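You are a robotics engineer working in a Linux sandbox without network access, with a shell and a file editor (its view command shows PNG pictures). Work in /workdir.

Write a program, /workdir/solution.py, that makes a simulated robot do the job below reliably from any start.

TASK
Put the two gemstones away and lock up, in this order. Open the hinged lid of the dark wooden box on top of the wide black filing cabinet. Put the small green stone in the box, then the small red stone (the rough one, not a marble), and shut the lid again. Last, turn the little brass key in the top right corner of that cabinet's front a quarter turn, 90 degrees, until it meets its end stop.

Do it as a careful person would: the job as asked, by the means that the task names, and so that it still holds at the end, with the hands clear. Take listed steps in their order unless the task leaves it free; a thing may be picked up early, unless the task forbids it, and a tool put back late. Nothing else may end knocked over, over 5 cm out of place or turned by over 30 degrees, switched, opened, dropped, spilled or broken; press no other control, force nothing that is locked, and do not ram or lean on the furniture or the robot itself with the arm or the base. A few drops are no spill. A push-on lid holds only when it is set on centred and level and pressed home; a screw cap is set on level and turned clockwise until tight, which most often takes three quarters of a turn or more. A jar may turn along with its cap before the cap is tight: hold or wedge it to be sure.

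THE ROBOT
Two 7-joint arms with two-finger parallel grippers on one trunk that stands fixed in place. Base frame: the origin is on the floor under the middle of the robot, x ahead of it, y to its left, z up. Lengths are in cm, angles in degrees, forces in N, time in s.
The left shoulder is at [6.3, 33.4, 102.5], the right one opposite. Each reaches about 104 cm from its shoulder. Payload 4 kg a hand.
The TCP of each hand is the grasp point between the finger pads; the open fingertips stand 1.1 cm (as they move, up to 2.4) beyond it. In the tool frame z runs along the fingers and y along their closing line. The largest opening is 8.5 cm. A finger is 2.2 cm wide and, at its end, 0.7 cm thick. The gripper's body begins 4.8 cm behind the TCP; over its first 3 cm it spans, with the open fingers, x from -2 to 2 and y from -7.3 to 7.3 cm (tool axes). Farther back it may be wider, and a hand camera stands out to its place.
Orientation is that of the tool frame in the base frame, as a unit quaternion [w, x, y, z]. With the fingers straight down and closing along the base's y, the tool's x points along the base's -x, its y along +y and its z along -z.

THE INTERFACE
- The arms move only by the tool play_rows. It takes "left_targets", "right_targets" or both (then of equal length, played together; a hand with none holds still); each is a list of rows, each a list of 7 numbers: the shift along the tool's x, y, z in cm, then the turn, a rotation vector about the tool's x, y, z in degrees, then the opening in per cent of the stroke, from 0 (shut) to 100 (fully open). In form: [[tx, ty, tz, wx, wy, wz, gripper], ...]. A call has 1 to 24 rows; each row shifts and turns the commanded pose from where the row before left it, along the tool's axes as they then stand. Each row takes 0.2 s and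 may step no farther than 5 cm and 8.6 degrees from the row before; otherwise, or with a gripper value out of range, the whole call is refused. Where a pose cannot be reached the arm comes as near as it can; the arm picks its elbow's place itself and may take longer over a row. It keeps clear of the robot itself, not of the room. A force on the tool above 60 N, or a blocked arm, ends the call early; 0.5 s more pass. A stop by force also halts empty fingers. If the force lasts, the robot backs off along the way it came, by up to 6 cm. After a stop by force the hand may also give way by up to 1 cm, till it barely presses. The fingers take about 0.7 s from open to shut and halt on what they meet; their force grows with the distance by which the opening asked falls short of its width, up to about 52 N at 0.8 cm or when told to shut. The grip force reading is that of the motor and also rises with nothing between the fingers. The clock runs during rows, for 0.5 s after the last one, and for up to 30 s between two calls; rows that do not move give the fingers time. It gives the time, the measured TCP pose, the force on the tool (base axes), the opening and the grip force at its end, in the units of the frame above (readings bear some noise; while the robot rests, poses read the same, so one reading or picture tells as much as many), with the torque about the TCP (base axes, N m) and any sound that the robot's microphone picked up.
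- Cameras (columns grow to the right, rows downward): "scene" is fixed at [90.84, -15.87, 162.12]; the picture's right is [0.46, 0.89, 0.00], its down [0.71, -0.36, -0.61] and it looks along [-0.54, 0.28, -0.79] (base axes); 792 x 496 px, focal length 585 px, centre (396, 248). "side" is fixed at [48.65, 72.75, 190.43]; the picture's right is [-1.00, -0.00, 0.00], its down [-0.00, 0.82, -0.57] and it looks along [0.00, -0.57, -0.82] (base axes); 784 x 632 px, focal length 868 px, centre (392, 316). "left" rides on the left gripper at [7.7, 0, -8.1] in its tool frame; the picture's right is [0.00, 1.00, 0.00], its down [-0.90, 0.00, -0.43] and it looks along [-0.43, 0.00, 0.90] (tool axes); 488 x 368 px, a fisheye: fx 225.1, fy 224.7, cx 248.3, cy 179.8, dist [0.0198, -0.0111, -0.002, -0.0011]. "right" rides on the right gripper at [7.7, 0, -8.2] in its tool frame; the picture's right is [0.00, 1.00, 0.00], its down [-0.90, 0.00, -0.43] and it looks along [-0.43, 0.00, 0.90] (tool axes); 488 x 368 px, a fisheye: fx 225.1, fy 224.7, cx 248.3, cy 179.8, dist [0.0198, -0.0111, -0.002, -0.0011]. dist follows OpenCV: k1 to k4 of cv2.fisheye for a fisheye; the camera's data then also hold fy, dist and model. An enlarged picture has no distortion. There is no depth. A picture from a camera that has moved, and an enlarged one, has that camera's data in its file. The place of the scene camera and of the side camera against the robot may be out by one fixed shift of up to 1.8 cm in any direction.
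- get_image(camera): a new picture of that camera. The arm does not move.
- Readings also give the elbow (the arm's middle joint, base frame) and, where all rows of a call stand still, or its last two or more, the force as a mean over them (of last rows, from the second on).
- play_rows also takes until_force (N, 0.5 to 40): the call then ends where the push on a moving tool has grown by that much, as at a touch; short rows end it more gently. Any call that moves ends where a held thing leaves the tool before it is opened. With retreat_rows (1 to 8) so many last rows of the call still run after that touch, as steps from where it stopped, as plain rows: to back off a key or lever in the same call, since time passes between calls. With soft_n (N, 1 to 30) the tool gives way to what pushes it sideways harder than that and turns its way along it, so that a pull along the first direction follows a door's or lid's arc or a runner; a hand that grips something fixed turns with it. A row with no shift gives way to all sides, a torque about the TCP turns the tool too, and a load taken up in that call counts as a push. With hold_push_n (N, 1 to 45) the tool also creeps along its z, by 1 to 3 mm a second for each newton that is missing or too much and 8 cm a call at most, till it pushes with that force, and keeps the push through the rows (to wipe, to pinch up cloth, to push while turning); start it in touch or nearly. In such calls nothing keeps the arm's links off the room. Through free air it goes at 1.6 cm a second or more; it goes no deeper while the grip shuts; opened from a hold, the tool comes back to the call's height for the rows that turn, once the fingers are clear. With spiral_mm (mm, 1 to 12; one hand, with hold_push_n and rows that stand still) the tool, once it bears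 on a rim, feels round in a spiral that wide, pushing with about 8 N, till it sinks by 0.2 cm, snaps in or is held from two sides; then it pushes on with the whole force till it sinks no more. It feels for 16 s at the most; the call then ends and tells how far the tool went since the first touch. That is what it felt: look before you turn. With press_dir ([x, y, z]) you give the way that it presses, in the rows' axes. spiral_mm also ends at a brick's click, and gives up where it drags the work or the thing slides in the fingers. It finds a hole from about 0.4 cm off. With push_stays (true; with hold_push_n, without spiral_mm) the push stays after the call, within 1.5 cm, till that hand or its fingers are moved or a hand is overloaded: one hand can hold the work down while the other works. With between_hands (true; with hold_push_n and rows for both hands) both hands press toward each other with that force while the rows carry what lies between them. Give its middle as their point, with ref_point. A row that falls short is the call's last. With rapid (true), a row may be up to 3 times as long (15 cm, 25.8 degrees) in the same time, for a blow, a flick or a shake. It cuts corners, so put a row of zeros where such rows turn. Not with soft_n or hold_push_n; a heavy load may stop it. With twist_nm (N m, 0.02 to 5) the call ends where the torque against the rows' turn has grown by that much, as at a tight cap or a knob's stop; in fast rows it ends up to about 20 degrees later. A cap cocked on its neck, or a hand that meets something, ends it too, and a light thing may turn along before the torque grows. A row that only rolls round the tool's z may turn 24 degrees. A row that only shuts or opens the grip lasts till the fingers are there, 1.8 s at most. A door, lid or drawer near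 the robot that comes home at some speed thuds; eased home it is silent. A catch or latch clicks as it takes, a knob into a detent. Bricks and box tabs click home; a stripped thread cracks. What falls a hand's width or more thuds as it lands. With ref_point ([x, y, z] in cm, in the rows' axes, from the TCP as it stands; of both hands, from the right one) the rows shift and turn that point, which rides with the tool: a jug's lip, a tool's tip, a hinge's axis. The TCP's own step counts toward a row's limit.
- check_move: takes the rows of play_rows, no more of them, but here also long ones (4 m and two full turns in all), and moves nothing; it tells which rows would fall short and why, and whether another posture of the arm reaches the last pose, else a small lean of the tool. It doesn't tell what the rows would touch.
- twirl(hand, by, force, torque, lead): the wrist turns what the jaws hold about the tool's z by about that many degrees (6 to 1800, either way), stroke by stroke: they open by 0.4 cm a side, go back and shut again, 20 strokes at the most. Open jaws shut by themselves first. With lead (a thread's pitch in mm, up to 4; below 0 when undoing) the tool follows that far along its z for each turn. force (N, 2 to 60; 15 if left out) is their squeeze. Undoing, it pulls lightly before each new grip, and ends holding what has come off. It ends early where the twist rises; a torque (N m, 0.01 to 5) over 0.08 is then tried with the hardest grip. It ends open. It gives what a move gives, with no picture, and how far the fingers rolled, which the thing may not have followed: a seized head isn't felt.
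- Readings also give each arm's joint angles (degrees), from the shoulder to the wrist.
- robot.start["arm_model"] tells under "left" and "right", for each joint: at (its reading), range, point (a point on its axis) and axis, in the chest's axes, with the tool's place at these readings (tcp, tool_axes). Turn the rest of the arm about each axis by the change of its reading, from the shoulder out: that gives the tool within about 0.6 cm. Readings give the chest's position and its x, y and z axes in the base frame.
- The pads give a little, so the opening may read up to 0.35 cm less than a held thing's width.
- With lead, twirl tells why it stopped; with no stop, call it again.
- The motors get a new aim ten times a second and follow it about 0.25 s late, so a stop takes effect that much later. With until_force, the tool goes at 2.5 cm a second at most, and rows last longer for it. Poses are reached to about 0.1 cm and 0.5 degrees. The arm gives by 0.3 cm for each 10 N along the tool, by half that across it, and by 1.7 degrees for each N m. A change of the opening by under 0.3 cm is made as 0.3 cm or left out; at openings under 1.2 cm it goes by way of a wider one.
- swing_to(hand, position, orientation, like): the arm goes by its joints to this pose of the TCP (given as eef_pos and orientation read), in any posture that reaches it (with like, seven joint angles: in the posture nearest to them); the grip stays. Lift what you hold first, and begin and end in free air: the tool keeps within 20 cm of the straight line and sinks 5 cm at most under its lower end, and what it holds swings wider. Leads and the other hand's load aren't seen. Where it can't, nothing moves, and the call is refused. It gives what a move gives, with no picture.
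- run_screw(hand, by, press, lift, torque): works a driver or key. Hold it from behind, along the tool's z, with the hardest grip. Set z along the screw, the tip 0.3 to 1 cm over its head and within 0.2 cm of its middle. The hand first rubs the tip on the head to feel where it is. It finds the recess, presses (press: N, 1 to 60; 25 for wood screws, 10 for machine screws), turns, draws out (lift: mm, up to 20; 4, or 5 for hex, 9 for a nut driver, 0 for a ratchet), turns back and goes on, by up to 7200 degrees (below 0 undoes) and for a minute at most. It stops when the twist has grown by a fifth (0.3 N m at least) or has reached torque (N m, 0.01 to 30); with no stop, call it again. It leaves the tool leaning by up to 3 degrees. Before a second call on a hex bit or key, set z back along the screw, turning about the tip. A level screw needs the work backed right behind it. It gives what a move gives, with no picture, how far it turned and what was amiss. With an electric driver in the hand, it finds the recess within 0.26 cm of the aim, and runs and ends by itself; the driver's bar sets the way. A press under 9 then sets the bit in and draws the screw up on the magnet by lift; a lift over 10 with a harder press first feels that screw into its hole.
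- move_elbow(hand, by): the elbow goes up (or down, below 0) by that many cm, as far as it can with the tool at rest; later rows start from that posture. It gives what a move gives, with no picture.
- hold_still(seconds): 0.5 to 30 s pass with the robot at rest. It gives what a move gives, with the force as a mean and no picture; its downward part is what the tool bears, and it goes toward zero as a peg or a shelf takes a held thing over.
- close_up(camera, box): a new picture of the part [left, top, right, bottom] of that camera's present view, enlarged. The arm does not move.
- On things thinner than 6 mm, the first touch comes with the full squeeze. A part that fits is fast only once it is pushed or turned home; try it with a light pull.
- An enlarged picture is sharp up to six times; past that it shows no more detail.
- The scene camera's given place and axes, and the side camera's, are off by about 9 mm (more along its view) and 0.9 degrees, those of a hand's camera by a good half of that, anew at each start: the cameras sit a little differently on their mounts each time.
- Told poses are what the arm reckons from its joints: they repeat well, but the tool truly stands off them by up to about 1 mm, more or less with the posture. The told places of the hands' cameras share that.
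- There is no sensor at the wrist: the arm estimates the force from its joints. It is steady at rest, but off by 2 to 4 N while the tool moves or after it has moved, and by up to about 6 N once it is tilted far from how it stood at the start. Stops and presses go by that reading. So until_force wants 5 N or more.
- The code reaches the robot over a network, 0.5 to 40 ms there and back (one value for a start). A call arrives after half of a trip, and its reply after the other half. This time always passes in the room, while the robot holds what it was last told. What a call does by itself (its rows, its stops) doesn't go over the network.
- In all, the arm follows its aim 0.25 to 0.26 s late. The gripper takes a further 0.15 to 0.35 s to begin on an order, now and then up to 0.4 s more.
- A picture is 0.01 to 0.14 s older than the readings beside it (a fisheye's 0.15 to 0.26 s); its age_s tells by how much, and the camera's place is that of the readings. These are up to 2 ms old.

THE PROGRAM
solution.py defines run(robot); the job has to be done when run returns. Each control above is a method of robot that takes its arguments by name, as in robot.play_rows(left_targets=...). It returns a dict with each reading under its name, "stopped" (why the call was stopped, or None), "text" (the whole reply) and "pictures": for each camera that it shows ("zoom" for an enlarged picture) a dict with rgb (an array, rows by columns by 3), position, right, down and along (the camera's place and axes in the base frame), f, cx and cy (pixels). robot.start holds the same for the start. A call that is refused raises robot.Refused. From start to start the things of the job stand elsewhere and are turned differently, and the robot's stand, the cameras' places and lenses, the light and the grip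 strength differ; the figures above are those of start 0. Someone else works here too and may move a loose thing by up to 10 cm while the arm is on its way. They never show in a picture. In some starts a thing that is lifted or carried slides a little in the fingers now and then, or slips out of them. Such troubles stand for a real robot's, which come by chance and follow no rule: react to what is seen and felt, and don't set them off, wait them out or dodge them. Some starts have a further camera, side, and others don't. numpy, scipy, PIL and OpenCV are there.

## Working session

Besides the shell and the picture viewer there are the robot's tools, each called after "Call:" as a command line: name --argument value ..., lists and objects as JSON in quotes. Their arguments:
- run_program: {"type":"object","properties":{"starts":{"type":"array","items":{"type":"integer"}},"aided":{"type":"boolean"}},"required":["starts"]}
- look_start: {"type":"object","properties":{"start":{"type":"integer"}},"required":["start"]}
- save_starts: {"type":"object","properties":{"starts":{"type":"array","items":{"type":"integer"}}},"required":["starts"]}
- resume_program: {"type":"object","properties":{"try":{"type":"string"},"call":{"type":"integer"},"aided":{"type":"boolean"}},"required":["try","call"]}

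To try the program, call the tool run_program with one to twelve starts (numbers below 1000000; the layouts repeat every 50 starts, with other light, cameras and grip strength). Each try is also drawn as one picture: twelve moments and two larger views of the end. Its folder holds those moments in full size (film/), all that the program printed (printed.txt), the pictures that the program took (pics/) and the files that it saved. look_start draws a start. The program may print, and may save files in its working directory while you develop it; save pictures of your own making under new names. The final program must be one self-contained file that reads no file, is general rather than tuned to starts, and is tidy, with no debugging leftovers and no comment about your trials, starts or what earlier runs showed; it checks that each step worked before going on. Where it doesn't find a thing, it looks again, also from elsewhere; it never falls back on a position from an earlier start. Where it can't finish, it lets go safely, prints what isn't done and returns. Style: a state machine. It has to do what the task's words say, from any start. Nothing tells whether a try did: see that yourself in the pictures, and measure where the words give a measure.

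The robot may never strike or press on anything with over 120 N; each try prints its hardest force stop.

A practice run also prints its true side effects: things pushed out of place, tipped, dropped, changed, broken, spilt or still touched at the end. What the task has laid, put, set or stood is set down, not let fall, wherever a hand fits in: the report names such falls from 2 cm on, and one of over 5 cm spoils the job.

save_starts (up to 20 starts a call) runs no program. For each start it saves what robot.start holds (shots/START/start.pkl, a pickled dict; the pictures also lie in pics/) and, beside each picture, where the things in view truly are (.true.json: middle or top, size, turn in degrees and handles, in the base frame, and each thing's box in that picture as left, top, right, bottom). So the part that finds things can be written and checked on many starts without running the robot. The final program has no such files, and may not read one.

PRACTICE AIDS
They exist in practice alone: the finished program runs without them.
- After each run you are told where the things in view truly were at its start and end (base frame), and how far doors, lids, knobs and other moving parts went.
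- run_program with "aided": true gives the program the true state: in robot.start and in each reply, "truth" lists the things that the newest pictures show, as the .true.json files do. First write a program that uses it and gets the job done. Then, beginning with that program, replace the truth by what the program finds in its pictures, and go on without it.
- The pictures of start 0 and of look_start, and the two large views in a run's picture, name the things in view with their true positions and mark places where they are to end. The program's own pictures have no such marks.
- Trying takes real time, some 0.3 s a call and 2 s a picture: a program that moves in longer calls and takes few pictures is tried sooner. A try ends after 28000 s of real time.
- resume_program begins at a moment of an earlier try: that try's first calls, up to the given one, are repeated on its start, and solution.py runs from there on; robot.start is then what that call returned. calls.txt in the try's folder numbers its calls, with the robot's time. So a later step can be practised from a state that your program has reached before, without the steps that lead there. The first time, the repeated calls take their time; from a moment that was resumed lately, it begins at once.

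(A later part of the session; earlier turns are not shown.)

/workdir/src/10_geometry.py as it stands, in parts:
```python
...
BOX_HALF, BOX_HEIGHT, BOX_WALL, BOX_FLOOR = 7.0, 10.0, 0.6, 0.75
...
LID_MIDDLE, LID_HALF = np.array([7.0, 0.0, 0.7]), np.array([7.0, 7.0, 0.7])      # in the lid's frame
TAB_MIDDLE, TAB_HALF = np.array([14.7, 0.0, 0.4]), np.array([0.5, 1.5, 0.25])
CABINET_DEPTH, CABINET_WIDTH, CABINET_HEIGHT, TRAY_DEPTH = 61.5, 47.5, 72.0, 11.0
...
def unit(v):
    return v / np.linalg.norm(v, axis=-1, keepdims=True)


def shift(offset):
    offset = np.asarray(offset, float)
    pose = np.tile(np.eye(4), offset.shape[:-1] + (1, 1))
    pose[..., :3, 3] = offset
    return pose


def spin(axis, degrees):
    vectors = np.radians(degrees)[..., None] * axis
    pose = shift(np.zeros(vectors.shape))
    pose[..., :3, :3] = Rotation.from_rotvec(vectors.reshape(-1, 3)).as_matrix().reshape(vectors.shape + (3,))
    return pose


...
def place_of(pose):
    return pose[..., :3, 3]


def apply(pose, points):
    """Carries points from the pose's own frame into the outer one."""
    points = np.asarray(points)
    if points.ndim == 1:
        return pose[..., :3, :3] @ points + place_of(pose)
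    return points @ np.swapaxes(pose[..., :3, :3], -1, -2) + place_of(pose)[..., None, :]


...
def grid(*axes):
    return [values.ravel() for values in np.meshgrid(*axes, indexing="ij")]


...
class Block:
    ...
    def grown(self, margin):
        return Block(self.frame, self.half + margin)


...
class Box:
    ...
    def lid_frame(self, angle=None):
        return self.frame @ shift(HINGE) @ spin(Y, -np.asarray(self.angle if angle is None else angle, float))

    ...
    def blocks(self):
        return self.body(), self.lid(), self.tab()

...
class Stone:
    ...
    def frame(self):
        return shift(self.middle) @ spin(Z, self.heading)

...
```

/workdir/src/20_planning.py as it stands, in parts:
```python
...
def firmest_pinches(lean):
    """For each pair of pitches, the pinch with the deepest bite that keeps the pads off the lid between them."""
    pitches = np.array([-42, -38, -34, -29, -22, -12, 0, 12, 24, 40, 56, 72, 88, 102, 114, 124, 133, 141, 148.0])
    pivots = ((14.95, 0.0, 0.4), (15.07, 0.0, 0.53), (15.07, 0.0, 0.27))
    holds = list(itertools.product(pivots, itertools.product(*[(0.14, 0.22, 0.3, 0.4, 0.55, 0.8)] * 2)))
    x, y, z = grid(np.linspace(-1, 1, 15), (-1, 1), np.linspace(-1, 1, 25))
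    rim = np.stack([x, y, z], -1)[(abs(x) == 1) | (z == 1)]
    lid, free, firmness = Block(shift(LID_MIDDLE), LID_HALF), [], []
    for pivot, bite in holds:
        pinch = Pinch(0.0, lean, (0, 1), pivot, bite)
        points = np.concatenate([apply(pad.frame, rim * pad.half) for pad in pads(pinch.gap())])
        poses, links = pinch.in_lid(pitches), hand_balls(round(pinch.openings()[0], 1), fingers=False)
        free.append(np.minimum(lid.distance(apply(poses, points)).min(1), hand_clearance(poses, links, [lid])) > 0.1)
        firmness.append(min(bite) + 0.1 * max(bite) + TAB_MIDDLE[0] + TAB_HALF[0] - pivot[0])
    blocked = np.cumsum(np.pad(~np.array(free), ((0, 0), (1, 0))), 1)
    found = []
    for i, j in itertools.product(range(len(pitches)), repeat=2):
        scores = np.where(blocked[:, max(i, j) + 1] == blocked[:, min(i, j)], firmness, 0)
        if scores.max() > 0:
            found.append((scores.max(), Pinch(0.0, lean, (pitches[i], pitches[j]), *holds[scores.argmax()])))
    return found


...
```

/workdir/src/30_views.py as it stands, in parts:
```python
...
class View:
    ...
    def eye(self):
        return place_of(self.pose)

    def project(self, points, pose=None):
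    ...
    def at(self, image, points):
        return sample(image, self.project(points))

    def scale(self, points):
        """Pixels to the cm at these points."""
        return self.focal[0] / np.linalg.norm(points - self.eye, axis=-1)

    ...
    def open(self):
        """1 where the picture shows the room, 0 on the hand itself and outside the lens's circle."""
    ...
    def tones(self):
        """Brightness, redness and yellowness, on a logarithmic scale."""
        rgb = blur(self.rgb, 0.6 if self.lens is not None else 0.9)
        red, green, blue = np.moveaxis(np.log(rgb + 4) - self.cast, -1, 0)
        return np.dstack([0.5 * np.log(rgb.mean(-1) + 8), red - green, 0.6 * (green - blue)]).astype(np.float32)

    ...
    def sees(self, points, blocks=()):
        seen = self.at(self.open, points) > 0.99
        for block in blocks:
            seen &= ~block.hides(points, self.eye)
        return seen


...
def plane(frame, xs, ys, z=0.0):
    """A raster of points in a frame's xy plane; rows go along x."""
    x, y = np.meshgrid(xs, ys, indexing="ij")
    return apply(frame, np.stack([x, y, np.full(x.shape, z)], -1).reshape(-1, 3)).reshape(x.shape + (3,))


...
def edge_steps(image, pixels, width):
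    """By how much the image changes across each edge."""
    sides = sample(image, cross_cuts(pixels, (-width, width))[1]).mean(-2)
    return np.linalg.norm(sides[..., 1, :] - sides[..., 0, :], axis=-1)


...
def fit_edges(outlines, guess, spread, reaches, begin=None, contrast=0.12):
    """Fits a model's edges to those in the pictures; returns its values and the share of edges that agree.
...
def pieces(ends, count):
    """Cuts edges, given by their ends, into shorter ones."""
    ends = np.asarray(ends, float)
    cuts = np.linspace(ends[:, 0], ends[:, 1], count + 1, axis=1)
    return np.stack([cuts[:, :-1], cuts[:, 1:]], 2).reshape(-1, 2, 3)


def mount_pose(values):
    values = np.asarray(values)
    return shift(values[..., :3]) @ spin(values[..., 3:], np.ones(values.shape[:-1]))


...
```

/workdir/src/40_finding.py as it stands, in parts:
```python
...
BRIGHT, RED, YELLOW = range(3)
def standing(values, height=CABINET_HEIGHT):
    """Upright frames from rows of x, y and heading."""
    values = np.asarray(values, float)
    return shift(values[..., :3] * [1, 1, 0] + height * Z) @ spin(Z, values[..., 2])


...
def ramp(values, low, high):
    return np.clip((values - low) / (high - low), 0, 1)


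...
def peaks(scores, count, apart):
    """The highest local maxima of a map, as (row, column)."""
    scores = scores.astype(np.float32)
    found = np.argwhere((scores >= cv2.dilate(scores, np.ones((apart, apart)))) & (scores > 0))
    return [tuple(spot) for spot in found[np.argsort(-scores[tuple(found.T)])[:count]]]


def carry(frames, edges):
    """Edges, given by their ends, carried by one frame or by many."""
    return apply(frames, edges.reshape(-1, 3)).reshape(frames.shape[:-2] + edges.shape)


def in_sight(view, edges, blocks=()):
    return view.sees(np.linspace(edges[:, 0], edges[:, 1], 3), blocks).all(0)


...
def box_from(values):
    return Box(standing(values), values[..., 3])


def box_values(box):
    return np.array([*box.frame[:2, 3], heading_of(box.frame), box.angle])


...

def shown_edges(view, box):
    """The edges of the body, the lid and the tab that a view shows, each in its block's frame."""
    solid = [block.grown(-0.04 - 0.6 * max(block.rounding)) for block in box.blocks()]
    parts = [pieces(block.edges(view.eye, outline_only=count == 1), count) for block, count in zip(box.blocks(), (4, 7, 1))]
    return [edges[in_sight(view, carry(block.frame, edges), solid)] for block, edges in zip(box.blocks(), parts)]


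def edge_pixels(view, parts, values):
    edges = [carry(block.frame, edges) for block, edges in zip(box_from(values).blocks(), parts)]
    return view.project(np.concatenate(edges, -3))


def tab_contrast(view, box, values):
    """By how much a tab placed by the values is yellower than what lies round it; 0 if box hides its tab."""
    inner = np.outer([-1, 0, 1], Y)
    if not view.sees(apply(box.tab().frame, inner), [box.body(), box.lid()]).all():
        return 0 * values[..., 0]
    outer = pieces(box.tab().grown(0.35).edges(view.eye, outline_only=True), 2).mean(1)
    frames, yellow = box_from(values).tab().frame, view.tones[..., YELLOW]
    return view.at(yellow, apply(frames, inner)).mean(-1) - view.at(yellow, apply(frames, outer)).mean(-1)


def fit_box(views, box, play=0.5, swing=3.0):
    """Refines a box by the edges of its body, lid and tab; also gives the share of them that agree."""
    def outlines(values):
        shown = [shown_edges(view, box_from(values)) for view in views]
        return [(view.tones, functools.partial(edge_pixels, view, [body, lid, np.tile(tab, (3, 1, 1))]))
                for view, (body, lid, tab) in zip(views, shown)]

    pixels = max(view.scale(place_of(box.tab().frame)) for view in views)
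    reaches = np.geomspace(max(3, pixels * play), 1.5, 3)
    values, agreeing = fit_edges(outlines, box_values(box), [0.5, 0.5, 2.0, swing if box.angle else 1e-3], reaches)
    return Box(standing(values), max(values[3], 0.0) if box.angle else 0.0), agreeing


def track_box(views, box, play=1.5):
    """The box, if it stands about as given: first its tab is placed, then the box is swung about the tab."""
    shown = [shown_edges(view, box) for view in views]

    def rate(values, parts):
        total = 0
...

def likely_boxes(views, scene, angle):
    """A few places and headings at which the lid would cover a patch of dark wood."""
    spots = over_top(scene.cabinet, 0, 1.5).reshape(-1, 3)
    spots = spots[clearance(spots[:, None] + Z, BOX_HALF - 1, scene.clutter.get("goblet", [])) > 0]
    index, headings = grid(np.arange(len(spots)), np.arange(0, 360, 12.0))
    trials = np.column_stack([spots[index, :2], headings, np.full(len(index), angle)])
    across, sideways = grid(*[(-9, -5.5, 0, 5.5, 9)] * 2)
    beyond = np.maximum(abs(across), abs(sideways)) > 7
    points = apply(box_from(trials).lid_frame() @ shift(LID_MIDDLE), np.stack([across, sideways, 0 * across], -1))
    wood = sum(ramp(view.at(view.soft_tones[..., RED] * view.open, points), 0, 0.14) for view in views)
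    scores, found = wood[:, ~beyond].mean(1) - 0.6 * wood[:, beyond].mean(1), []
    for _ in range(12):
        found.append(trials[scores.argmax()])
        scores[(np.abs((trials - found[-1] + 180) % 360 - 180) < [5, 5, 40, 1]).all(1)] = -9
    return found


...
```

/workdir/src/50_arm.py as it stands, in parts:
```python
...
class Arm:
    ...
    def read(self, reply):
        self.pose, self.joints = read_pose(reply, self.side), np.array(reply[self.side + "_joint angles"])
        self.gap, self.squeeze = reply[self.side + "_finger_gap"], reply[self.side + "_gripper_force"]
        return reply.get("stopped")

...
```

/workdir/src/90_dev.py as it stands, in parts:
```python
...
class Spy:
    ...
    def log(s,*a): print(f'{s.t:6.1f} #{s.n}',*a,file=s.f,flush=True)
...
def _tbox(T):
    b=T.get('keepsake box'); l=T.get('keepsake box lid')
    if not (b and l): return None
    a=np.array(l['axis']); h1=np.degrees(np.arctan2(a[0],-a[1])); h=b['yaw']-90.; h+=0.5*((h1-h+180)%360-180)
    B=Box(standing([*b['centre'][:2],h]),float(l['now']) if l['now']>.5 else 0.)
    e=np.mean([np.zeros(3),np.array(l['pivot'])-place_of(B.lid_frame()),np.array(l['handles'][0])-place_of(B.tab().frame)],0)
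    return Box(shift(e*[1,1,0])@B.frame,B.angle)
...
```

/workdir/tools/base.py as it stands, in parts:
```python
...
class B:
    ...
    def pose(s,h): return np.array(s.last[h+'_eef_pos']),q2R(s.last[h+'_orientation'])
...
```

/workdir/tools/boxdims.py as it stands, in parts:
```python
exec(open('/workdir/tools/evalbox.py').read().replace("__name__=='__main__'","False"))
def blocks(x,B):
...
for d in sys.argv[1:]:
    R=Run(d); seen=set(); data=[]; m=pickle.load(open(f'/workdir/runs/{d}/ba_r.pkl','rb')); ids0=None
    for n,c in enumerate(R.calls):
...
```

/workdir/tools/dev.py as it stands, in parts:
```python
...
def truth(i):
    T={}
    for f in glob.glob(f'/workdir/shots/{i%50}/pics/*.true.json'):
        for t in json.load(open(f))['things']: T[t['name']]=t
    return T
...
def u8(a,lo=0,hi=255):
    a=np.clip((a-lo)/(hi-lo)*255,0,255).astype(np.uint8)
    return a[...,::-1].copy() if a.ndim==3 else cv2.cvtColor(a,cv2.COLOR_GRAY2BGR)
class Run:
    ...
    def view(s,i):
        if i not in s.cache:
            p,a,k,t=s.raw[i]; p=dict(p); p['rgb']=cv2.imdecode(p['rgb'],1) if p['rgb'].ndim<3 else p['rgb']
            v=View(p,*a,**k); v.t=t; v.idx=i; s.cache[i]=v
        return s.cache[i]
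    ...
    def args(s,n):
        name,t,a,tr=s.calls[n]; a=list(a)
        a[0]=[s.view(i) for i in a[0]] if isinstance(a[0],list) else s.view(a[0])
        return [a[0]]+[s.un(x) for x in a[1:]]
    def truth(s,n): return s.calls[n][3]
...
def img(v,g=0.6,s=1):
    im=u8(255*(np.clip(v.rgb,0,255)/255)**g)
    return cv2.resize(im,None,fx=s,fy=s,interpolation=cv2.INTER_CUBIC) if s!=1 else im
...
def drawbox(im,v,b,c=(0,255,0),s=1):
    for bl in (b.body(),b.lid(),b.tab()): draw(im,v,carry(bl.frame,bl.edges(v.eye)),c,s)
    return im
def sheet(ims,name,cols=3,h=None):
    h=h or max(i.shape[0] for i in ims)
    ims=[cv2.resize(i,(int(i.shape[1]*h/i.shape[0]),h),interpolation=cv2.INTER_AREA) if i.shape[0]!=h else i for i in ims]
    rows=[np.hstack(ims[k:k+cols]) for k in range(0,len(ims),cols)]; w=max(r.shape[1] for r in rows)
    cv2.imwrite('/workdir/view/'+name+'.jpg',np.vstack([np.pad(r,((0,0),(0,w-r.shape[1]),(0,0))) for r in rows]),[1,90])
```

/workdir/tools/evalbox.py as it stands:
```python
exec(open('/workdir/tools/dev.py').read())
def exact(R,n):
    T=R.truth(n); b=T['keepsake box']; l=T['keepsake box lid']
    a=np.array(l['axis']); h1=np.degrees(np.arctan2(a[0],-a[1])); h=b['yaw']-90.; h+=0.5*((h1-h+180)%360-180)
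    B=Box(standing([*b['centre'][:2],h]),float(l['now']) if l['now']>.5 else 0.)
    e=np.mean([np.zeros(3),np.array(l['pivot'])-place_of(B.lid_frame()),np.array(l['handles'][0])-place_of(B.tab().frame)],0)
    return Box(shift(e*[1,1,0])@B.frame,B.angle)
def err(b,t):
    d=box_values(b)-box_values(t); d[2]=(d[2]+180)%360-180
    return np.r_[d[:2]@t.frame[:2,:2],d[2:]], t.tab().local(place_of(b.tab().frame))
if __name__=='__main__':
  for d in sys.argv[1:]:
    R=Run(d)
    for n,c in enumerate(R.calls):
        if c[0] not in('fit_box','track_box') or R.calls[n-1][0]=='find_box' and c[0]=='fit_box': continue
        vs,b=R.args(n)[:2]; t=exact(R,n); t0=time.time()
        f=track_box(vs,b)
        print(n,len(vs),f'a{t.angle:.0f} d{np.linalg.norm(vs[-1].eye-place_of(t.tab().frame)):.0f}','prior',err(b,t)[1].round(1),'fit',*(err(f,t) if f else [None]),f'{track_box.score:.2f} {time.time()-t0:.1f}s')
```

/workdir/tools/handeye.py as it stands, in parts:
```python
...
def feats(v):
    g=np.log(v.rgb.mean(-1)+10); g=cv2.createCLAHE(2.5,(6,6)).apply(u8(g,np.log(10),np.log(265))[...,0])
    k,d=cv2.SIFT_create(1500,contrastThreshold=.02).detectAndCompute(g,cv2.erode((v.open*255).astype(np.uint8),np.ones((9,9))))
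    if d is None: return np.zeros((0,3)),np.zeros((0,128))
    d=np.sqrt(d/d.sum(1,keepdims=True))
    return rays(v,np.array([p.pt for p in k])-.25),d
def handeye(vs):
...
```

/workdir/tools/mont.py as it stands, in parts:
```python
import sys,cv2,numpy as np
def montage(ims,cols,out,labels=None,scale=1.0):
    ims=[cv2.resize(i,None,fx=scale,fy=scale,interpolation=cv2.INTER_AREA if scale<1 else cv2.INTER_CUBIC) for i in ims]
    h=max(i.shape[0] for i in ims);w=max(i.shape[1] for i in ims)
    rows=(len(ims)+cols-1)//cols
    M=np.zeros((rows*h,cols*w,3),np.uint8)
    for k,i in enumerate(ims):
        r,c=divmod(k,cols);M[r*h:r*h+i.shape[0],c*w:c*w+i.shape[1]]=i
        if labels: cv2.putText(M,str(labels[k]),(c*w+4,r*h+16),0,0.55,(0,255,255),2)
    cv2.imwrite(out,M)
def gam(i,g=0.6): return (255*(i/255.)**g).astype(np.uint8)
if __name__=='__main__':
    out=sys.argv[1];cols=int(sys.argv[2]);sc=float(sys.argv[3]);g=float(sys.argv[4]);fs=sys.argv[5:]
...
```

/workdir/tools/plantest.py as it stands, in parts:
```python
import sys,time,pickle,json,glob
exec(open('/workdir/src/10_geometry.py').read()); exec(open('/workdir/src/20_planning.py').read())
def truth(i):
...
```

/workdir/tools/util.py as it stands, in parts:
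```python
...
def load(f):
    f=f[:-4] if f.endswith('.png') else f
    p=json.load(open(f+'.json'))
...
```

View /workdir/view/a.jpg

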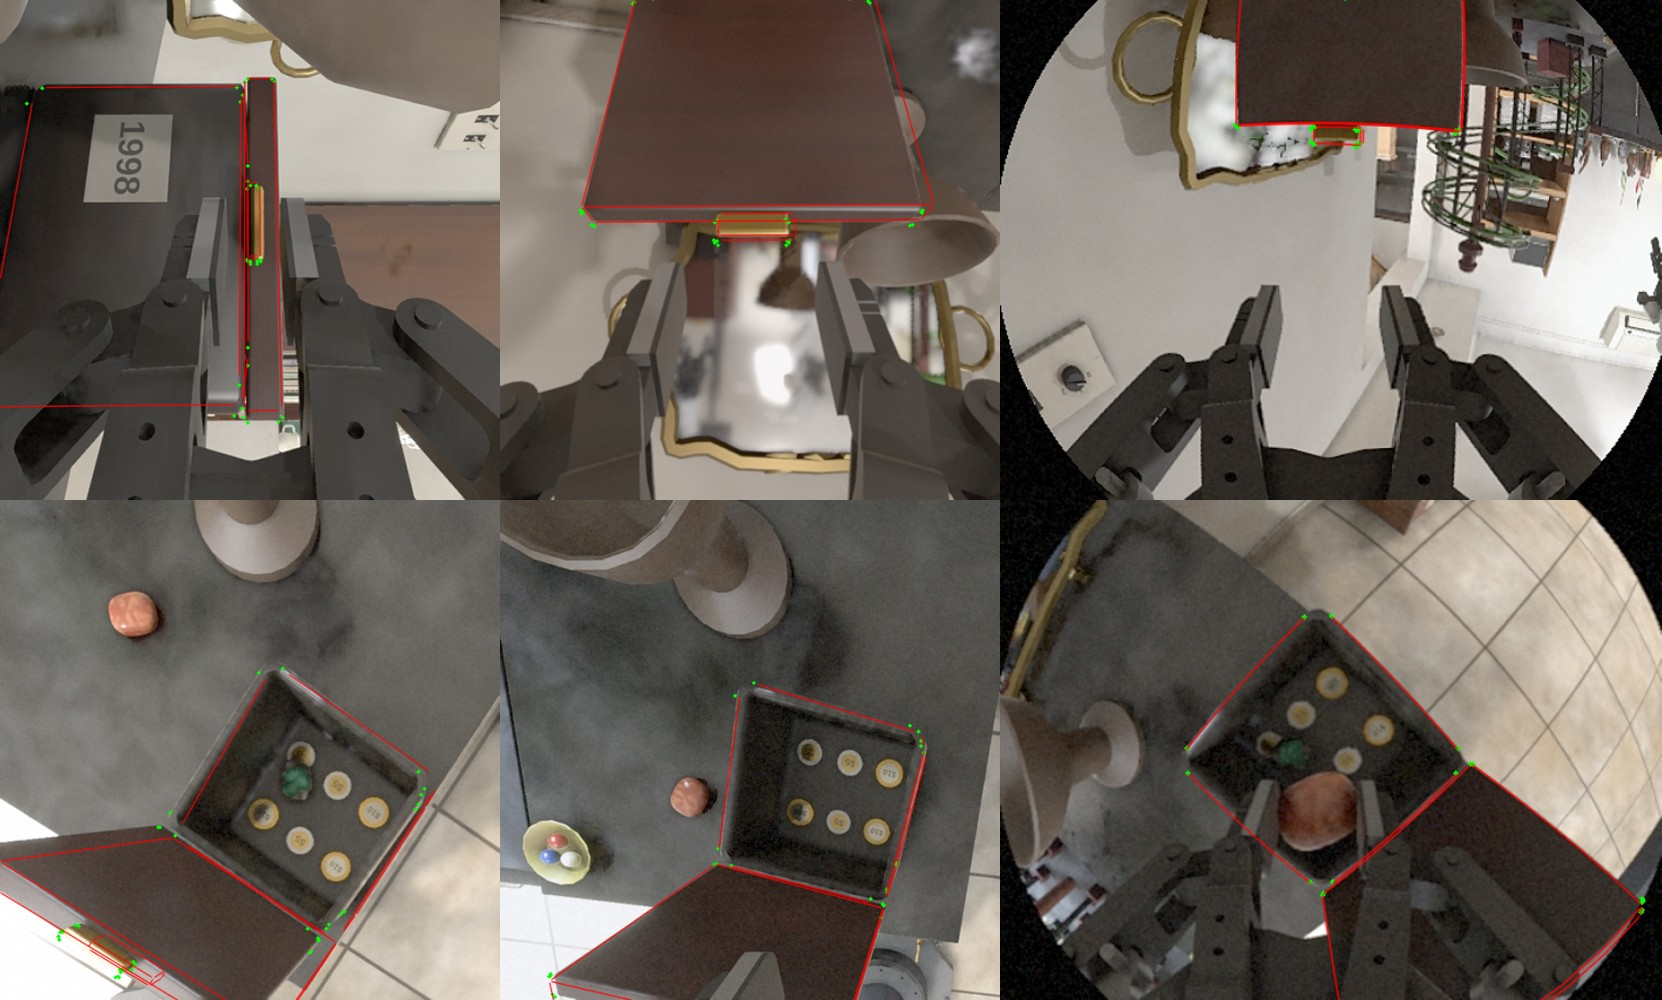

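```bash
cd /workdir && cat tools/handeye.py && python3 - <<'E'
exec(open('/workdir/tools/dev.py').read())
print({tuple(truth(i)['keepsake box']['size']) for i in range(40)},{tuple(truth(i)['malachite stone']['size']) for i in range(40)})
print(truth(1)['keepsake box'],truth(1)['keepsake box lid'])
E
```

```text
exec(open('/workdir/tools/dev.py').read())
def rays(v,px):
    p=(px-v.centre)/v.focal
    if v.lens is None: return unit(np.c_[p,np.ones(len(p))])
    r=np.linalg.norm(p,axis=1); th=r.copy()
    for _ in range(8): th=r/np.polyval([*v.lens[::-1],1],th**2)
    return np.c_[p/r[:,None]*np.sin(th)[:,None],np.cos(th)]
def feats(v):
    g=np.log(v.rgb.mean(-1)+10); g=cv2.createCLAHE(2.5,(6,6)).apply(u8(g,np.log(10),np.log(265))[...,0])
    k,d=cv2.SIFT_create(1500,contrastThreshold=.02).detectAndCompute(g,cv2.erode((v.open*255).astype(np.uint8),np.ones((9,9))))
    if d is None: return np.zeros((0,3)),np.zeros((0,128))
    d=np.sqrt(d/d.sum(1,keepdims=True))
    return rays(v,np.array([p.pt for p in k])-.25),d
def handeye(vs):
    F=[feats(v) for v in vs]; M=[]
    for i,j in itertools.combinations(range(len(vs)),2):
        a,b=vs[i],vs[j]; base=b.eye-a.eye
        if np.linalg.norm(base)<3 or not len(F[i][0]) or not len(F[j][0]): continue
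        ra,rb=F[i][0]@a.pose[:3,:3].T,F[j][0]@b.pose[:3,:3].T
        n=unit(np.cross(unit(base),ra)); ok=(np.abs(n@rb.T)<.02)&((ra@unit(base))[:,None]>(rb@unit(base))[None])
        S=F[i][1]@F[j][1].T; D=np.sqrt(np.maximum(2-2*S,0)); Dk=np.where(ok,D,9)
        k=Dk.argmin(1); d1=Dk.min(1); d2=np.partition(D,1,axis=1)[:,1]
        g=(d1<.75*d2)&(d1<.45)&(Dk.argmin(0)[k]==np.arange(len(k)))
        for q in np.flatnonzero(g)[:60]: M.append((i,j,*F[i][0][q],*F[j][0][k[q]]))
    M=np.array(M); I,J=M[:,0].astype(int),M[:,1].astype(int); T=np.array([v.told for v in vs]); f=np.array([v.focal[0] for v in vs]); w=1/np.hypot(1/f[I],1/f[J]).clip(1/350)
    def res(x):
        P=T@mount_pose(x); ra=np.einsum('nij,nj->ni',P[I,:3,:3],M[:,2:5]); rb=np.einsum('nij,nj->ni',P[J,:3,:3],M[:,5:8]); t=unit(P[J,:3,3]-P[I,:3,3])
        e=(np.cross(t,ra)*rb).sum(1); return w*e/np.sqrt((np.cross(t,ra)**2).sum(1)+(np.cross(t,rb)**2).sum(1))*1.41
    m=np.linalg.inv(vs[0].told)@vs[0].pose; x0=np.r_[m[:3,3],Rotation.from_matrix(m[:3,:3]).as_rotvec(degrees=True)]
    r=least_squares(res,x0,loss='cauchy',f_scale=.6); sd=np.sqrt(np.diag(np.linalg.inv(r.jac.T@r.jac)))*.6
    return x0,r.x,sd,len(M),np.median(np.abs(res(x0))),np.median(np.abs(r.fun))
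P=np.array([0,3.,12.])
def by_hand(R):
    G={}
    for i,(p,a,k,t) in enumerate(R.raw):
        if len(a) and not np.allclose(a[0],np.eye(4)): G.setdefault(a[0].tobytes(),[]).append(i)
    return list(G.values())
if __name__=='__main__':
    for d in sys.argv[1:]:
        R=Run(d)
        for h,ids in zip('rl',by_hand(R)):
            if len(ids)<6: continue
            x0,x,sd,n,e0,e1=handeye([R.view(i) for i in ids[:45]])
            print(d[-6:],h,len(ids),'fing',x0,'diff',x-x0,'sd',sd[:3].max().round(2),f'{e0:.2f} {e1:.2f}','at pads',(apply(np.linalg.inv(mount_pose(x0)),P)-apply(np.linalg.inv(mount_pose(x)),P)).round(2)); pickle.dump(x,open(f'/workdir/runs/{d}/ba_{h}.pkl','wb'))
{(14.0, 14.0, 10.0)} {(3.5, 2.7, 1.9)}
{'name': 'keepsake box', 'centre': [80.4, -10.3, 77.0], 'size': [14.0, 14.0, 10.0], 'yaw': -161.0, 'tilt': 0, 'foot_top_z': [72.0, 82.0], 'box': [165, 221, 199, 280]} {'name': 'keepsake box lid', 'centre': [80.4, -10.3, 82.8], 'handles': [[77.9, -3.0, 82.5]], 'moves': 'turns', 'axis': [0.95, 0.32, 0.0], 'pivot': [82.7, -16.9, 82.1], 'now': -0.0, 'shut_open': [0.0, 100.0], 'box': [151, 248, 195, 293]}
```

```bash
cd /workdir && cat > tools/focal.py <<'E'
exec(open('/workdir/tools/handeye.py').read().split("def handeye")[0])
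def by_hand(R):
    G={}
    for i,(p,a,k,t) in enumerate(R.raw):
        if len(a) and not np.allclose(a[0],np.eye(4)): G.setdefault(a[0].tobytes(),[]).append(i)
    return list(G.values())
def ba(vs):
    F=[feats(v) for v in vs]; M=[]
    for i,j in itertools.combinations(range(len(vs)),2):
        a,b=vs[i],vs[j]; base=b.eye-a.eye
        if np.linalg.norm(base)<3 or not len(F[i][0]) or not len(F[j][0]): continue
        ra,rb=F[i][0]@a.pose[:3,:3].T,F[j][0]@b.pose[:3,:3].T
        n=unit(np.cross(unit(base),ra)); ok=(np.abs(n@rb.T)<.03)&((ra@unit(base))[:,None]>(rb@unit(base))[None])
        S=F[i][1]@F[j][1].T; D=np.sqrt(np.maximum(2-2*S,0)); Dk=np.where(ok,D,9)
        k=Dk.argmin(1); d1=Dk.min(1); d2=np.partition(D,1,axis=1)[:,1]
        g=(d1<.75*d2)&(d1<.45)&(Dk.argmin(0)[k]==np.arange(len(k)))
        for q in np.flatnonzero(g)[:60]: M.append((i,j,*F[i][0][q],*F[j][0][k[q]]))
    M=np.array(M); I,J=M[:,0].astype(int),M[:,1].astype(int); T=np.array([v.told for v in vs]); f=np.array([v.focal[0] for v in vs]); w=1/np.hypot(1/f[I],1/f[J]).clip(1/350)
    def sc(r,s):
        th=np.arccos(r[:,2])*(1-s/100); return np.c_[unit(r[:,:2])*np.sin(th)[:,None],np.cos(th)]
    def res(x):
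        P=T@mount_pose(x[:6]); ra=np.einsum('nij,nj->ni',P[I,:3,:3],sc(M[:,2:5],x[6])); rb=np.einsum('nij,nj->ni',P[J,:3,:3],sc(M[:,5:8],x[6])); t=unit(P[J,:3,3]-P[I,:3,3])
        e=(np.cross(t,ra)*rb).sum(1); return w*e/np.sqrt((np.cross(t,ra)**2).sum(1)+(np.cross(t,rb)**2).sum(1))*1.41
    m=np.linalg.inv(vs[0].told)@vs[0].pose; x0=np.r_[m[:3,3],Rotation.from_matrix(m[:3,:3]).as_rotvec(degrees=True),0]
    r=least_squares(res,x0,loss='cauchy',f_scale=.6); sd=np.sqrt(np.diag(np.linalg.inv(r.jac.T@r.jac)))*.6
    return x0,r.x,sd,len(M),np.median(np.abs(res(x0))),np.median(np.abs(r.fun))
for d in sys.argv[1:]:
    R=Run(d); ids=by_hand(R)[0]
    x0,x,sd,n,e0,e1=ba([R.view(i) for i in ids[:40]]); print(d,n,'fing',x0[:6],'diff',x-x0,'sd',sd[[2,6]],f'{e0:.2f} {e1:.2f}',flush=True)
E
export OMP_NUM_THREADS=1; (python3 tools/focal.py 010_start{1,2,3,4} > /tmp/o1 & python3 tools/focal.py 010_start{5,6,7,8} > /tmp/o2; wait); cat /tmp/o1 /tmp/o2
```

```text
010_start1 2333 fing [ 0.11  0.   -0.47  0.11  0.16  0.36] diff [ 0.05 -0.02 -0.32 -0.19 -0.14  0.1   0.35] sd [0.08 0.1 ] 0.48 0.31
010_start2 1595 fing [-0.23  0.34  0.82  0.1  -0.1   0.07] diff [-0.09 -0.02 -0.78  0.06  0.21 -0.27  0.66] sd [0.19 0.19] 0.45 0.38
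010_start3 1224 fing [-0.59  0.03  0.87  0.25  0.04  0.5 ] diff [ 0.04 -0.18  0.21 -0.52 -0.32  0.02 -0.22] sd [0.08 0.12] 0.69 0.33
010_start4 4571 fing [ 0.03 -0.69  0.38  0.24  0.04  0.16] diff [ 0.01  0.01 -0.26 -0.31 -0.03  0.1   0.09] sd [0.04 0.05] 0.51 0.24
010_start5 1707 fing [ 0.27 -0.13  0.16  0.27  0.12  0.16] diff [-0.09  0.11  0.15  0.26  0.24 -0.21  0.09] sd [0.08 0.11] 0.53 0.32
010_start6 5415 fing [ 0.15 -0.05  0.71  0.24  0.04  0.17] diff [ 0.11  0.03 -0.1  -0.13 -0.39  0.14 -0.02] sd [0.07 0.08] 0.50 0.34
010_start7 2195 fing [ 0.4  -0.3  -0.26  0.21  0.04 -0.06] diff [-0.01 -0.   -0.21 -0.21 -0.09 -0.14  0.09] sd [0.07 0.09] 0.45 0.30
010_start8 2185 fing [ 0.85 -0.11 -0.54  0.15  0.16  0.14] diff [ 0.02  0.01 -0.87 -0.12 -0.28  0.11  0.81] sd [0.11 0.12] 0.55 0.35
```

```bash
cd /workdir && cat > /tmp/a.py <<'E'
exec(open('/workdir/tools/evalbox.py').read().split("if __name__")[0])
ims=[]
for d in ['010_start%d'%i for i in range(1,9)]:
    R=Run(d); x=pickle.load(open(f'runs/{d}/ba_r.pkl','rb'))
    for n,c in enumerate(R.calls):
        if c[0]!='track_box' or len(c[2][0])!=3: continue
        vs,b=R.args(n)[:2]; t=exact(R,n); v=vs[-1]
        L=t.lid_frame(); e=apply(np.linalg.inv(L),v.eye)-TAB_MIDDLE
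        if abs(unit(e)[2])<.75: continue
        v.pose=v.told@mount_pose(x)
        zz=.4+.22*np.sign(e[2])
        P=plane(L,np.arange(13,16,.012),np.arange(-2.2,2.2,.012),zz)
        im=u8(255*(np.clip(v.at(v.rgb,P),0,255)/255)**.6)
        for xx in (14,14.5,15,15.5): cv2.line(im,(0,int((xx-13)/.012)),(25,int((xx-13)/.012)),(0,255,0),1); cv2.line(im,(170,int((xx-13)/.012)),(190,int((xx-13)/.012)),(0,255,0),1)
        for yy in (-1.5,1.5): cv2.line(im,(int((yy+2.2)/.012),0),(int((yy+2.2)/.012),70),(0,255,0),1)
        cv2.putText(im,f'{d[-1]} {n} a{t.angle:.0f} {unit(e).round(2)}',(5,240),0,.45,(0,0,255),1)
        ims.append(im)
sheet(ims[:12],'a',4)
E
python3 /tmp/a.py
```

```text
(no output)
```

View /workdir/view/a.jpg

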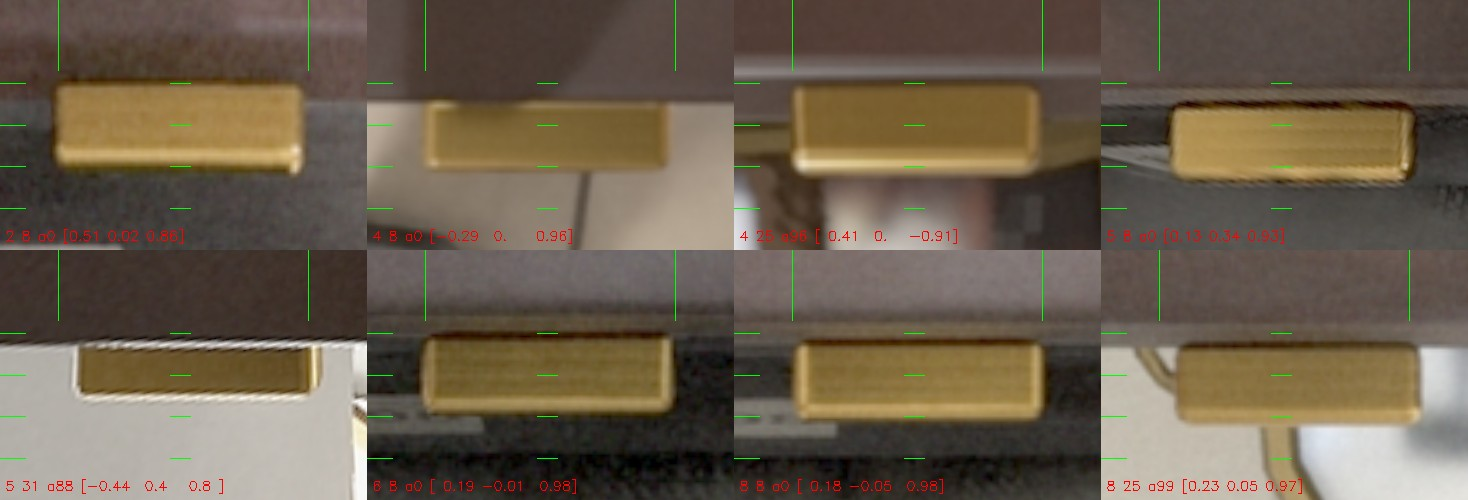

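```bash
cd /workdir && python3 - <<'E'
def sub(p,a,b):
    s=open(p).read(); assert s.count(a)==1,(p,a,s.count(a)); open(p,'w').write(s.replace(a,b))
sub('src/10_geometry.py','np.array([14.7, 0.0, 0.4]), np.array([0.5, 1.5, 0.25])','np.array([14.5, 0.0, 0.41]), np.array([0.5, 1.5, 0.21])')
sub('src/20_planning.py','((14.95, 0.0, 0.4), (15.07, 0.0, 0.53), (15.07, 0.0, 0.27))','((14.76, 0.0, 0.41), (14.87, 0.0, 0.51), (14.87, 0.0, 0.31))')
sub('src/90_dev.py',"place_of(B.tab().frame)],0)","apply(B.lid_frame(),[14.7,0,.4])],0)")
sub('tools/evalbox.py',"place_of(B.tab().frame)],0)","apply(B.lid_frame(),[14.7,0,.4])],0)")
p='src/40_finding.py'; s=open(p).read()
a=s.index('def shown_edges'); b=s.index('def likely_boxes')
s=s[:a]+'''def shown_edges(view, box):
    """The edges of the body, the lid and the tab that a view shows, each in its block's frame."""
    solid = [block.grown(-0.04 - 0.6 * max(block.rounding)) for block in box.blocks()]
    parts = [pieces(block.edges(view.eye, outline_only=count == 1), count) for block, count in zip(box.blocks(), (4, 7, 1))]
    if box.angle > 20:
        inner = pieces([[(BOX_HALF - BOX_WALL, y, BOX_HEIGHT / 2) for y in (-5.4, 5.4)]], 4)
        parts[0] = np.concatenate([parts[0], *carry(spin(Z, np.arange(0, 360, 90.0)), inner)])
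    return [edges[in_sight(view, carry(block.frame, edges), solid)] for block, edges in zip(box.blocks(), parts)]


def edge_pixels(view, parts, values, slip=(0, 0, 0)):
    """Where the edges lie in a view whose camera stands off its told place by slip."""
    edges = [carry(block.frame, edges) for block, edges in zip(box_from(values).blocks(), parts)]
    return view.project(np.concatenate(edges, -3), view.pose @ shift(slip))


def tab_contrast(view, box, values):
    """By how much a tab placed by the values is yellower than what lies round it; 0 if box hides its tab."""
    inner = np.outer([-1, 0, 1], Y)
    if not view.sees(apply(box.tab().frame, inner), [box.body(), box.lid()]).all():
        return 0 * values[..., 0]
    outer = pieces(box.tab().grown(0.35).edges(view.eye, outline_only=True), 2).mean(1)
    frames, yellow = box_from(values).tab().frame, view.tones[..., YELLOW]
    return view.at(yellow, apply(frames, inner)).mean(-1) - view.at(yellow, apply(frames, outer)).mean(-1)


def fit_box(views, box, play=0.5, swing=3.0):
    """Refines a box by the edges of its body, lid and tab; also gives a score for how well they agree.

    Each camera may stand a little off its told place, the more so the farther it is from the tab.
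    """
    def pixels(k, parts, values):
        return edge_pixels(views[k], parts, values[:4], values[4 + 3 * k:7 + 3 * k])

    def outlines(values):
        shown = [shown_edges(view, box_from(values)) for view in views]
        return [(views[k].tones, functools.partial(pixels, k, [body, lid, np.tile(tab, (3, 1, 1))]))
                for k, (body, lid, tab) in enumerate(shown)]

    tab = place_of(box.tab().frame)
    slips = [SLIP * np.linalg.norm(view.eye - tab) * np.array([1, 1, 0]) + SLIPZ * Z for view in views]
    reaches = np.geomspace(max(3, play * max(view.scale(tab) for view in views)), 1.5, 3)
    values, agreeing = fit_edges(outlines, np.pad(box_values(box), (0, 3 * len(views))),
                                 np.concatenate([[0.5, 0.5, 2.0, swing if box.angle else 1e-3], *slips]), reaches)
    found = Box(standing(values), max(values[3], 0.0) if box.angle else 0.0)
    brass = max(tab_contrast(view, found, box_values(found)) for view in views)
    return found, agreeing + 0.2 * ramp(brass, 0, 0.15)
SLIP,SLIPZ=0.002,0.1


def nearby_boxes(views, box, play=1.5):
    """Places near a box's that suit the views: first its tab is placed, then the box is swung about the tab."""
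    shown = [shown_edges(view, box) for view in views]

    def rate(values, parts):
        total = 0
        for view, edges in zip(views, shown):
            total = total + np.tanh(tab_contrast(view, box, values) / 0.15)
            edges = [some if wanted else some[:0] for some, wanted in zip(edges, parts)]
            if sum(map(len, edges)):
                width = max(1.5, 0.15 * view.scale(place_of(box.tab().frame)))
                total = total + 2 * np.tanh(edge_steps(view.tones, edge_pixels(view, edges, values), width) / 0.15).mean(-1)
        return total

    steps = np.linspace(-play, play, 25)
    moved = box_values(box) + np.stack(grid(steps, steps, [0], [0]), -1)
    scores = rate(moved, (False, True, True)) - 0.15 * len(views) * np.linalg.norm(moved - box_values(box), axis=1) / play
    for row, column in peaks(scores.reshape(25, 25) + 9, 3, 3):
        values = moved[25 * row + column]
        swung = values + np.stack(grid([0], [0], np.arange(-6, 6.1, 1), np.arange(-9, 9.1, 1) if box.angle else [0]), -1)
        swung[:, :2] += (place_of(box_from(values).tab().frame) - place_of(box_from(swung).tab().frame))[:, :2]
        yield box_from(swung[rate(swung, (True, True, True)).argmax()])


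def track_box(views, box, earlier=()):
    """The box, if it stands about as given. Unless it has been moved since, earlier views of it count too."""
    found, score = max((fit_box(views, guess, 0.2) for guess in [box, *nearby_boxes(views, box)]), key=lambda fit: fit[1])
    if earlier:
        stayed = max((fit_box([*views, *earlier], guess, 0.2) for guess in (box, found)), key=lambda fit: fit[1])[0]
        if fit_box(views, stayed, 0.1)[1] > score - 0.12:
            found = stayed
    track_box.score = score
    return found if score > 0.4 else None


'''+s[b:]
open(p,'w').write(s)
E
cat > tools/evalseq.py <<'E'
exec(open('/workdir/tools/evalbox.py').read().split("if __name__")[0])
for kv in os.environ.get('SET','').split(): exec(kv)
def seq(d):
    R=Run(d); rng=np.random.default_rng(0); earlier=[]; out=[]; et=None
    st={}; s=''
    for l in open(f'/workdir/runs/{d}/log.txt'):
        w=l.split()
        if len(w)==3 and w[2].isupper(): s=w[2][:4].lower()
        if len(w)>3 and w[2] in('track_box','find_box'): st[int(w[3][1:-1])]=s
    cur=None
    for n,c in enumerate(R.calls):
        if n not in st: continue
        if c[0]=='find_box': earlier=R.args(n)[0]; cur=None; continue
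        if len(out)>13: break
        vs,b=R.args(n)[:2]; t=exact(R,n); t0=time.time()
        if st[n]=='insp' or cur is None:
            v=box_values(b)+rng.normal(0,1,4)*[.3,.3,1.2,1.5*(b.angle>0)]; cur=box_from(v)
        f=track_box(vs,cur,[] if st[n]=='insp' else earlier); cur=f or cur
        if st[n]=='insp': earlier=vs
        e=err(f,t) if f else (np.full(4,9.),np.full(3,9.))
        out.append((d[-2:],n,st[n],len(vs),t.angle,*e,track_box.score,time.time()-t0))
    return out
if __name__=='__main__':
    import multiprocessing as mp
    O=sum(mp.Pool(2).map(seq,sys.argv[1:],1),[])
    for o in O:
        final=o[2] in('open','shut') and o[3]==3
        if os.environ.get('ALL') or final or np.abs(o[6]).max()>.45 or o[7]<.55: print(*o[:4],f'a{o[4]:.0f}',o[5],o[6],f'{o[7]:.2f} {o[8]:.1f}s')
    for k in('open','shut','insp','stow'):
        S=[o for o in O if o[2]==k and (o[3]==3 or k in('insp','stow'))]
        if S: print(k,len(S),'rms',np.sqrt(np.mean([o[5]**2 for o in S],0)),np.sqrt(np.mean([o[6]**2 for o in S],0)),'mean',np.mean([o[6] for o in S],0),'score',np.percentile([o[7] for o in S],[0,50]))
E
export OMP_NUM_THREADS=1; time python3 tools/evalseq.py 010_start{1,2,3,4,5,6,7,8}
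```

```text
t1 8 open 3 a0 [-0.1  -0.14 -0.05  0.  ] [-0.1  -0.15  0.  ] 0.90 3.1s
t1 26 shut 3 a95 [-0.04 -0.12  0.15  0.17] [ 0.   -0.14  0.08] 0.81 3.4s
t2 8 open 3 a0 [-0.14  0.01 -0.35  0.  ] [-0.14 -0.03  0.  ] 0.99 2.2s
t3 8 open 3 a0 [-0.09 -0.25 -0.48  0.  ] [-0.09 -0.31  0.  ] 0.80 3.0s
t3 28 shut 3 a80 [-0.1  -0.12  0.01 -0.53] [-0.01 -0.13 -0.04] 0.87 3.1s
t4 8 open 3 a0 [-0.07 -0.14  0.12  0.  ] [-0.07 -0.13  0.  ] 0.78 2.3s
t4 25 shut 3 a96 [ 0.13 -0.22 -0.78  0.19] [-0.02 -0.09 -0.08] 0.84 3.6s
t5 8 open 3 a0 [ 0.14  0.09 -0.16  0.  ] [0.14 0.07 0.  ] 0.82 3.2s
t5 26 stow 1 a88 [ 0.17  0.02 -0.13  0.21] [ 0.    0.03 -0.11] 0.55 1.2s
t5 31 shut 3 a88 [ 0.57 -0.14 -1.    0.54] [ 0.01 -0.02 -0.44] 0.86 3.3s
t6 8 open 3 a0 [ 0.01 -0.07  0.37  0.  ] [ 0.01 -0.02  0.  ] 0.87 2.7s
t7 8 open 3 a0 [-0.18  0.01 -0.28  0.  ] [-0.18 -0.03  0.  ] 0.87 3.2s
t7 26 shut 3 a97 [-0.16  0.01 -0.16 -0.08] [0.02 0.03 0.14] 0.91 2.4s
t8 8 open 3 a0 [ 0.07  0.04 -0.25  0.  ] [0.07 0.   0.  ] 0.85 3.0s
t8 14 stow 1 a99 [ 0.07 -0.02 -0.37  0.03] [-0.01  0.04 -0.06] 0.51 1.2s
t8 15 insp 2 a99 [ 0.24 -0.85  2.46 -0.78] [-0.03 -1.26 -0.44] 0.62 1.2s
t8 25 shut 3 a99 [0.17 0.14 0.01 0.07] [-0.03  0.14 -0.15] 1.00 2.6s
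open 8 rms [0.11 0.12 0.29 0.  ] [0.11 0.13 0.  ] mean [-0.04 -0.07  0.  ] score [0.78 0.86]
shut 6 rms [0.26 0.14 0.53 0.33] [0.02 0.1  0.2 ] mean [-0.   -0.03 -0.08] score [0.81 0.86]
insp 30 rms [0.16 0.2  0.63 0.34] [0.06 0.25 0.16] mean [-0.   -0.06  0.06] score [0.6  0.82]
stow 13 rms [0.14 0.06 0.25 0.38] [0.02 0.07 0.15] mean [ 0.01 -0.02  0.09] score [0.51 0.62]
real	0m56.310s
user	1m49.024s
sys	0m0.557s
```

```bash
cd /workdir && cat > /tmp/a.py <<'E'
exec(open('/workdir/tools/evalbox.py').read().split("if __name__")[0])
R=Run('010_start8'); n=15
vs,b=R.args(n)[:2]; t=exact(R,n); rng=np.random.default_rng(1)
print(fit_box(vs,t,.2)[1],err(fit_box(vs,t,.2)[0],t))
for k in range(4):
    cur=box_from(box_values(b)+rng.normal(0,1,4)*[.3,.3,1.2,1.5]); print('prior',*err(cur,t))
    for g,pl in [(cur,.2),(cur,.6)]+[(x,.2) for x in nearby_boxes(vs,cur)]:
        f,s=fit_box(vs,g,pl); print('   ',pl,*err(g,t),'->',*err(f,t),round(s,2))
ims=[]
for v in vs:
    s=1.8; ims.append(drawbox(img(v,s=s),v,fit_box(vs,t,.2)[0],(0,255,0),s))
sheet(ims,'a',2,h=760)
E
python3 /tmp/a.py
```

```text
0.61979073 (array([-0.01, -0.02, -1.24, -0.  ]), array([0.  , 0.19, 0.  ]))
prior [ 0.09  0.25  0.4  -1.95] [-0.01  0.19 -0.59]
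    0.2 [ 0.09  0.25  0.4  -1.95] [-0.01  0.19 -0.59] -> [ 0.02  0.11 -0.37 -1.4 ] [ 0.    0.17 -0.38] 0.6
    0.6 [ 0.09  0.25  0.4  -1.95] [-0.01  0.19 -0.59] -> [ 0.05 -0.03 -0.8  -0.05] [-0.01  0.1  -0.06] 0.61
    0.2 [ 0.22  0.45  2.4  -0.95] [-0.03  0.06 -0.46] -> [ 0.04  0.1   0.08 -1.06] [-0.    0.09 -0.31] 0.6
    0.2 [-0.11 -0.97  1.4  -1.95] [ 0.02 -1.2  -0.39] -> [-0.06 -0.87  2.34 -2.1 ] [ 0.01 -1.24 -0.48] 0.58
    0.2 [ 0.01 -1.65 -2.6  -5.95] [-0.04 -1.28 -1.53] -> [ 0.04 -1.3  -0.57 -6.44] [-0.05 -1.22 -1.67] 0.33
prior [ 0.27  0.14 -0.64  0.87] [-0.05  0.26 -0.04]
    0.2 [ 0.27  0.14 -0.64  0.87] [-0.05  0.26 -0.04] -> [ 0.01  0.11 -0.1  -0.49] [ 0.    0.12 -0.14] 0.64
    0.6 [ 0.27  0.14 -0.64  0.87] [-0.05  0.26 -0.04] -> [ 0.01 -0.05 -1.4  -0.1 ] [-0.    0.19 -0.03] 0.63
    0.2 [ 0.03 -0.1  -0.64 -0.13] [-0.    0.01 -0.06] -> [-0.01 -0.03 -1.27 -0.  ] [0.   0.19 0.  ] 0.62
    0.2 [ 0.19 -0.89  1.36 -0.13] [-0.03 -1.11 -0.22] -> [ 0.22 -0.85  2.39 -0.88] [-0.03 -1.25 -0.45] 0.62
    0.2 [-0.02  0.87 -1.64 -1.13] [ 0.01  1.14 -0.27] -> [ 0.04  0.72 -0.49 -0.85] [-0.    0.8  -0.25] 0.45
prior [0.11 0.09 0.03 0.82] [-0.02  0.09  0.1 ]
    0.2 [0.11 0.09 0.03 0.82] [-0.02  0.09  0.1 ] -> [-0.    0.13 -0.4   0.62] [-0.    0.2   0.16] 0.65
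    0.6 [0.11 0.09 0.03 0.82] [-0.02  0.09  0.1 ] -> [-0.01 -0.06 -1.49 -0.09] [ 0.    0.19 -0.01] 0.6
    0.2 [ 0.23 -0.08 -0.97  0.82] [-0.04  0.09 -0.02] -> [-0.01 -0.03 -1.28  0.01] [0.   0.19 0.01] 0.62
    0.2 [ 0.03 -0.98  1.03 -1.18] [ 0.   -1.15 -0.33] -> [-0.05 -0.87  2.33 -2.05] [ 0.01 -1.24 -0.48] 0.58
    0.2 [-0.06  0.94 -0.97 -1.18] [ 0.01  1.1  -0.24] -> [ 0.04  0.99 -0.33 -0.85] [-0.    1.04 -0.26] 0.47
prior [-0.22 -0.06 -0.58  0.9 ] [0.03 0.04 0.44]
    0.2 [-0.22 -0.06 -0.58  0.9 ] [0.03 0.04 0.44] -> [-0.1  -0.06 -2.17  1.84] [-0.01  0.33  0.55] 0.47
    0.6 [-0.22 -0.06 -0.58  0.9 ] [0.03 0.04 0.44] -> [-0.17 -0.29 -3.72  1.33] [0.01 0.37 0.49] 0.48
    0.2 [ 0.03 -0.04 -0.58 -0.1 ] [-0.    0.06 -0.06] -> [-0.01 -0.02 -1.25  0.  ] [0.   0.19 0.01] 0.61
    0.2 [-0.05 -0.95  1.42 -1.1 ] [ 0.01 -1.18 -0.23] -> [-0.05 -0.87  2.31 -2.1 ] [ 0.01 -1.24 -0.49] 0.58
    0.2 [-0.01  0.81 -1.58 -1.1 ] [ 0.01  1.07 -0.27] -> [ 0.04  0.7  -0.57 -0.87] [-0.    0.8  -0.26] 0.45
```

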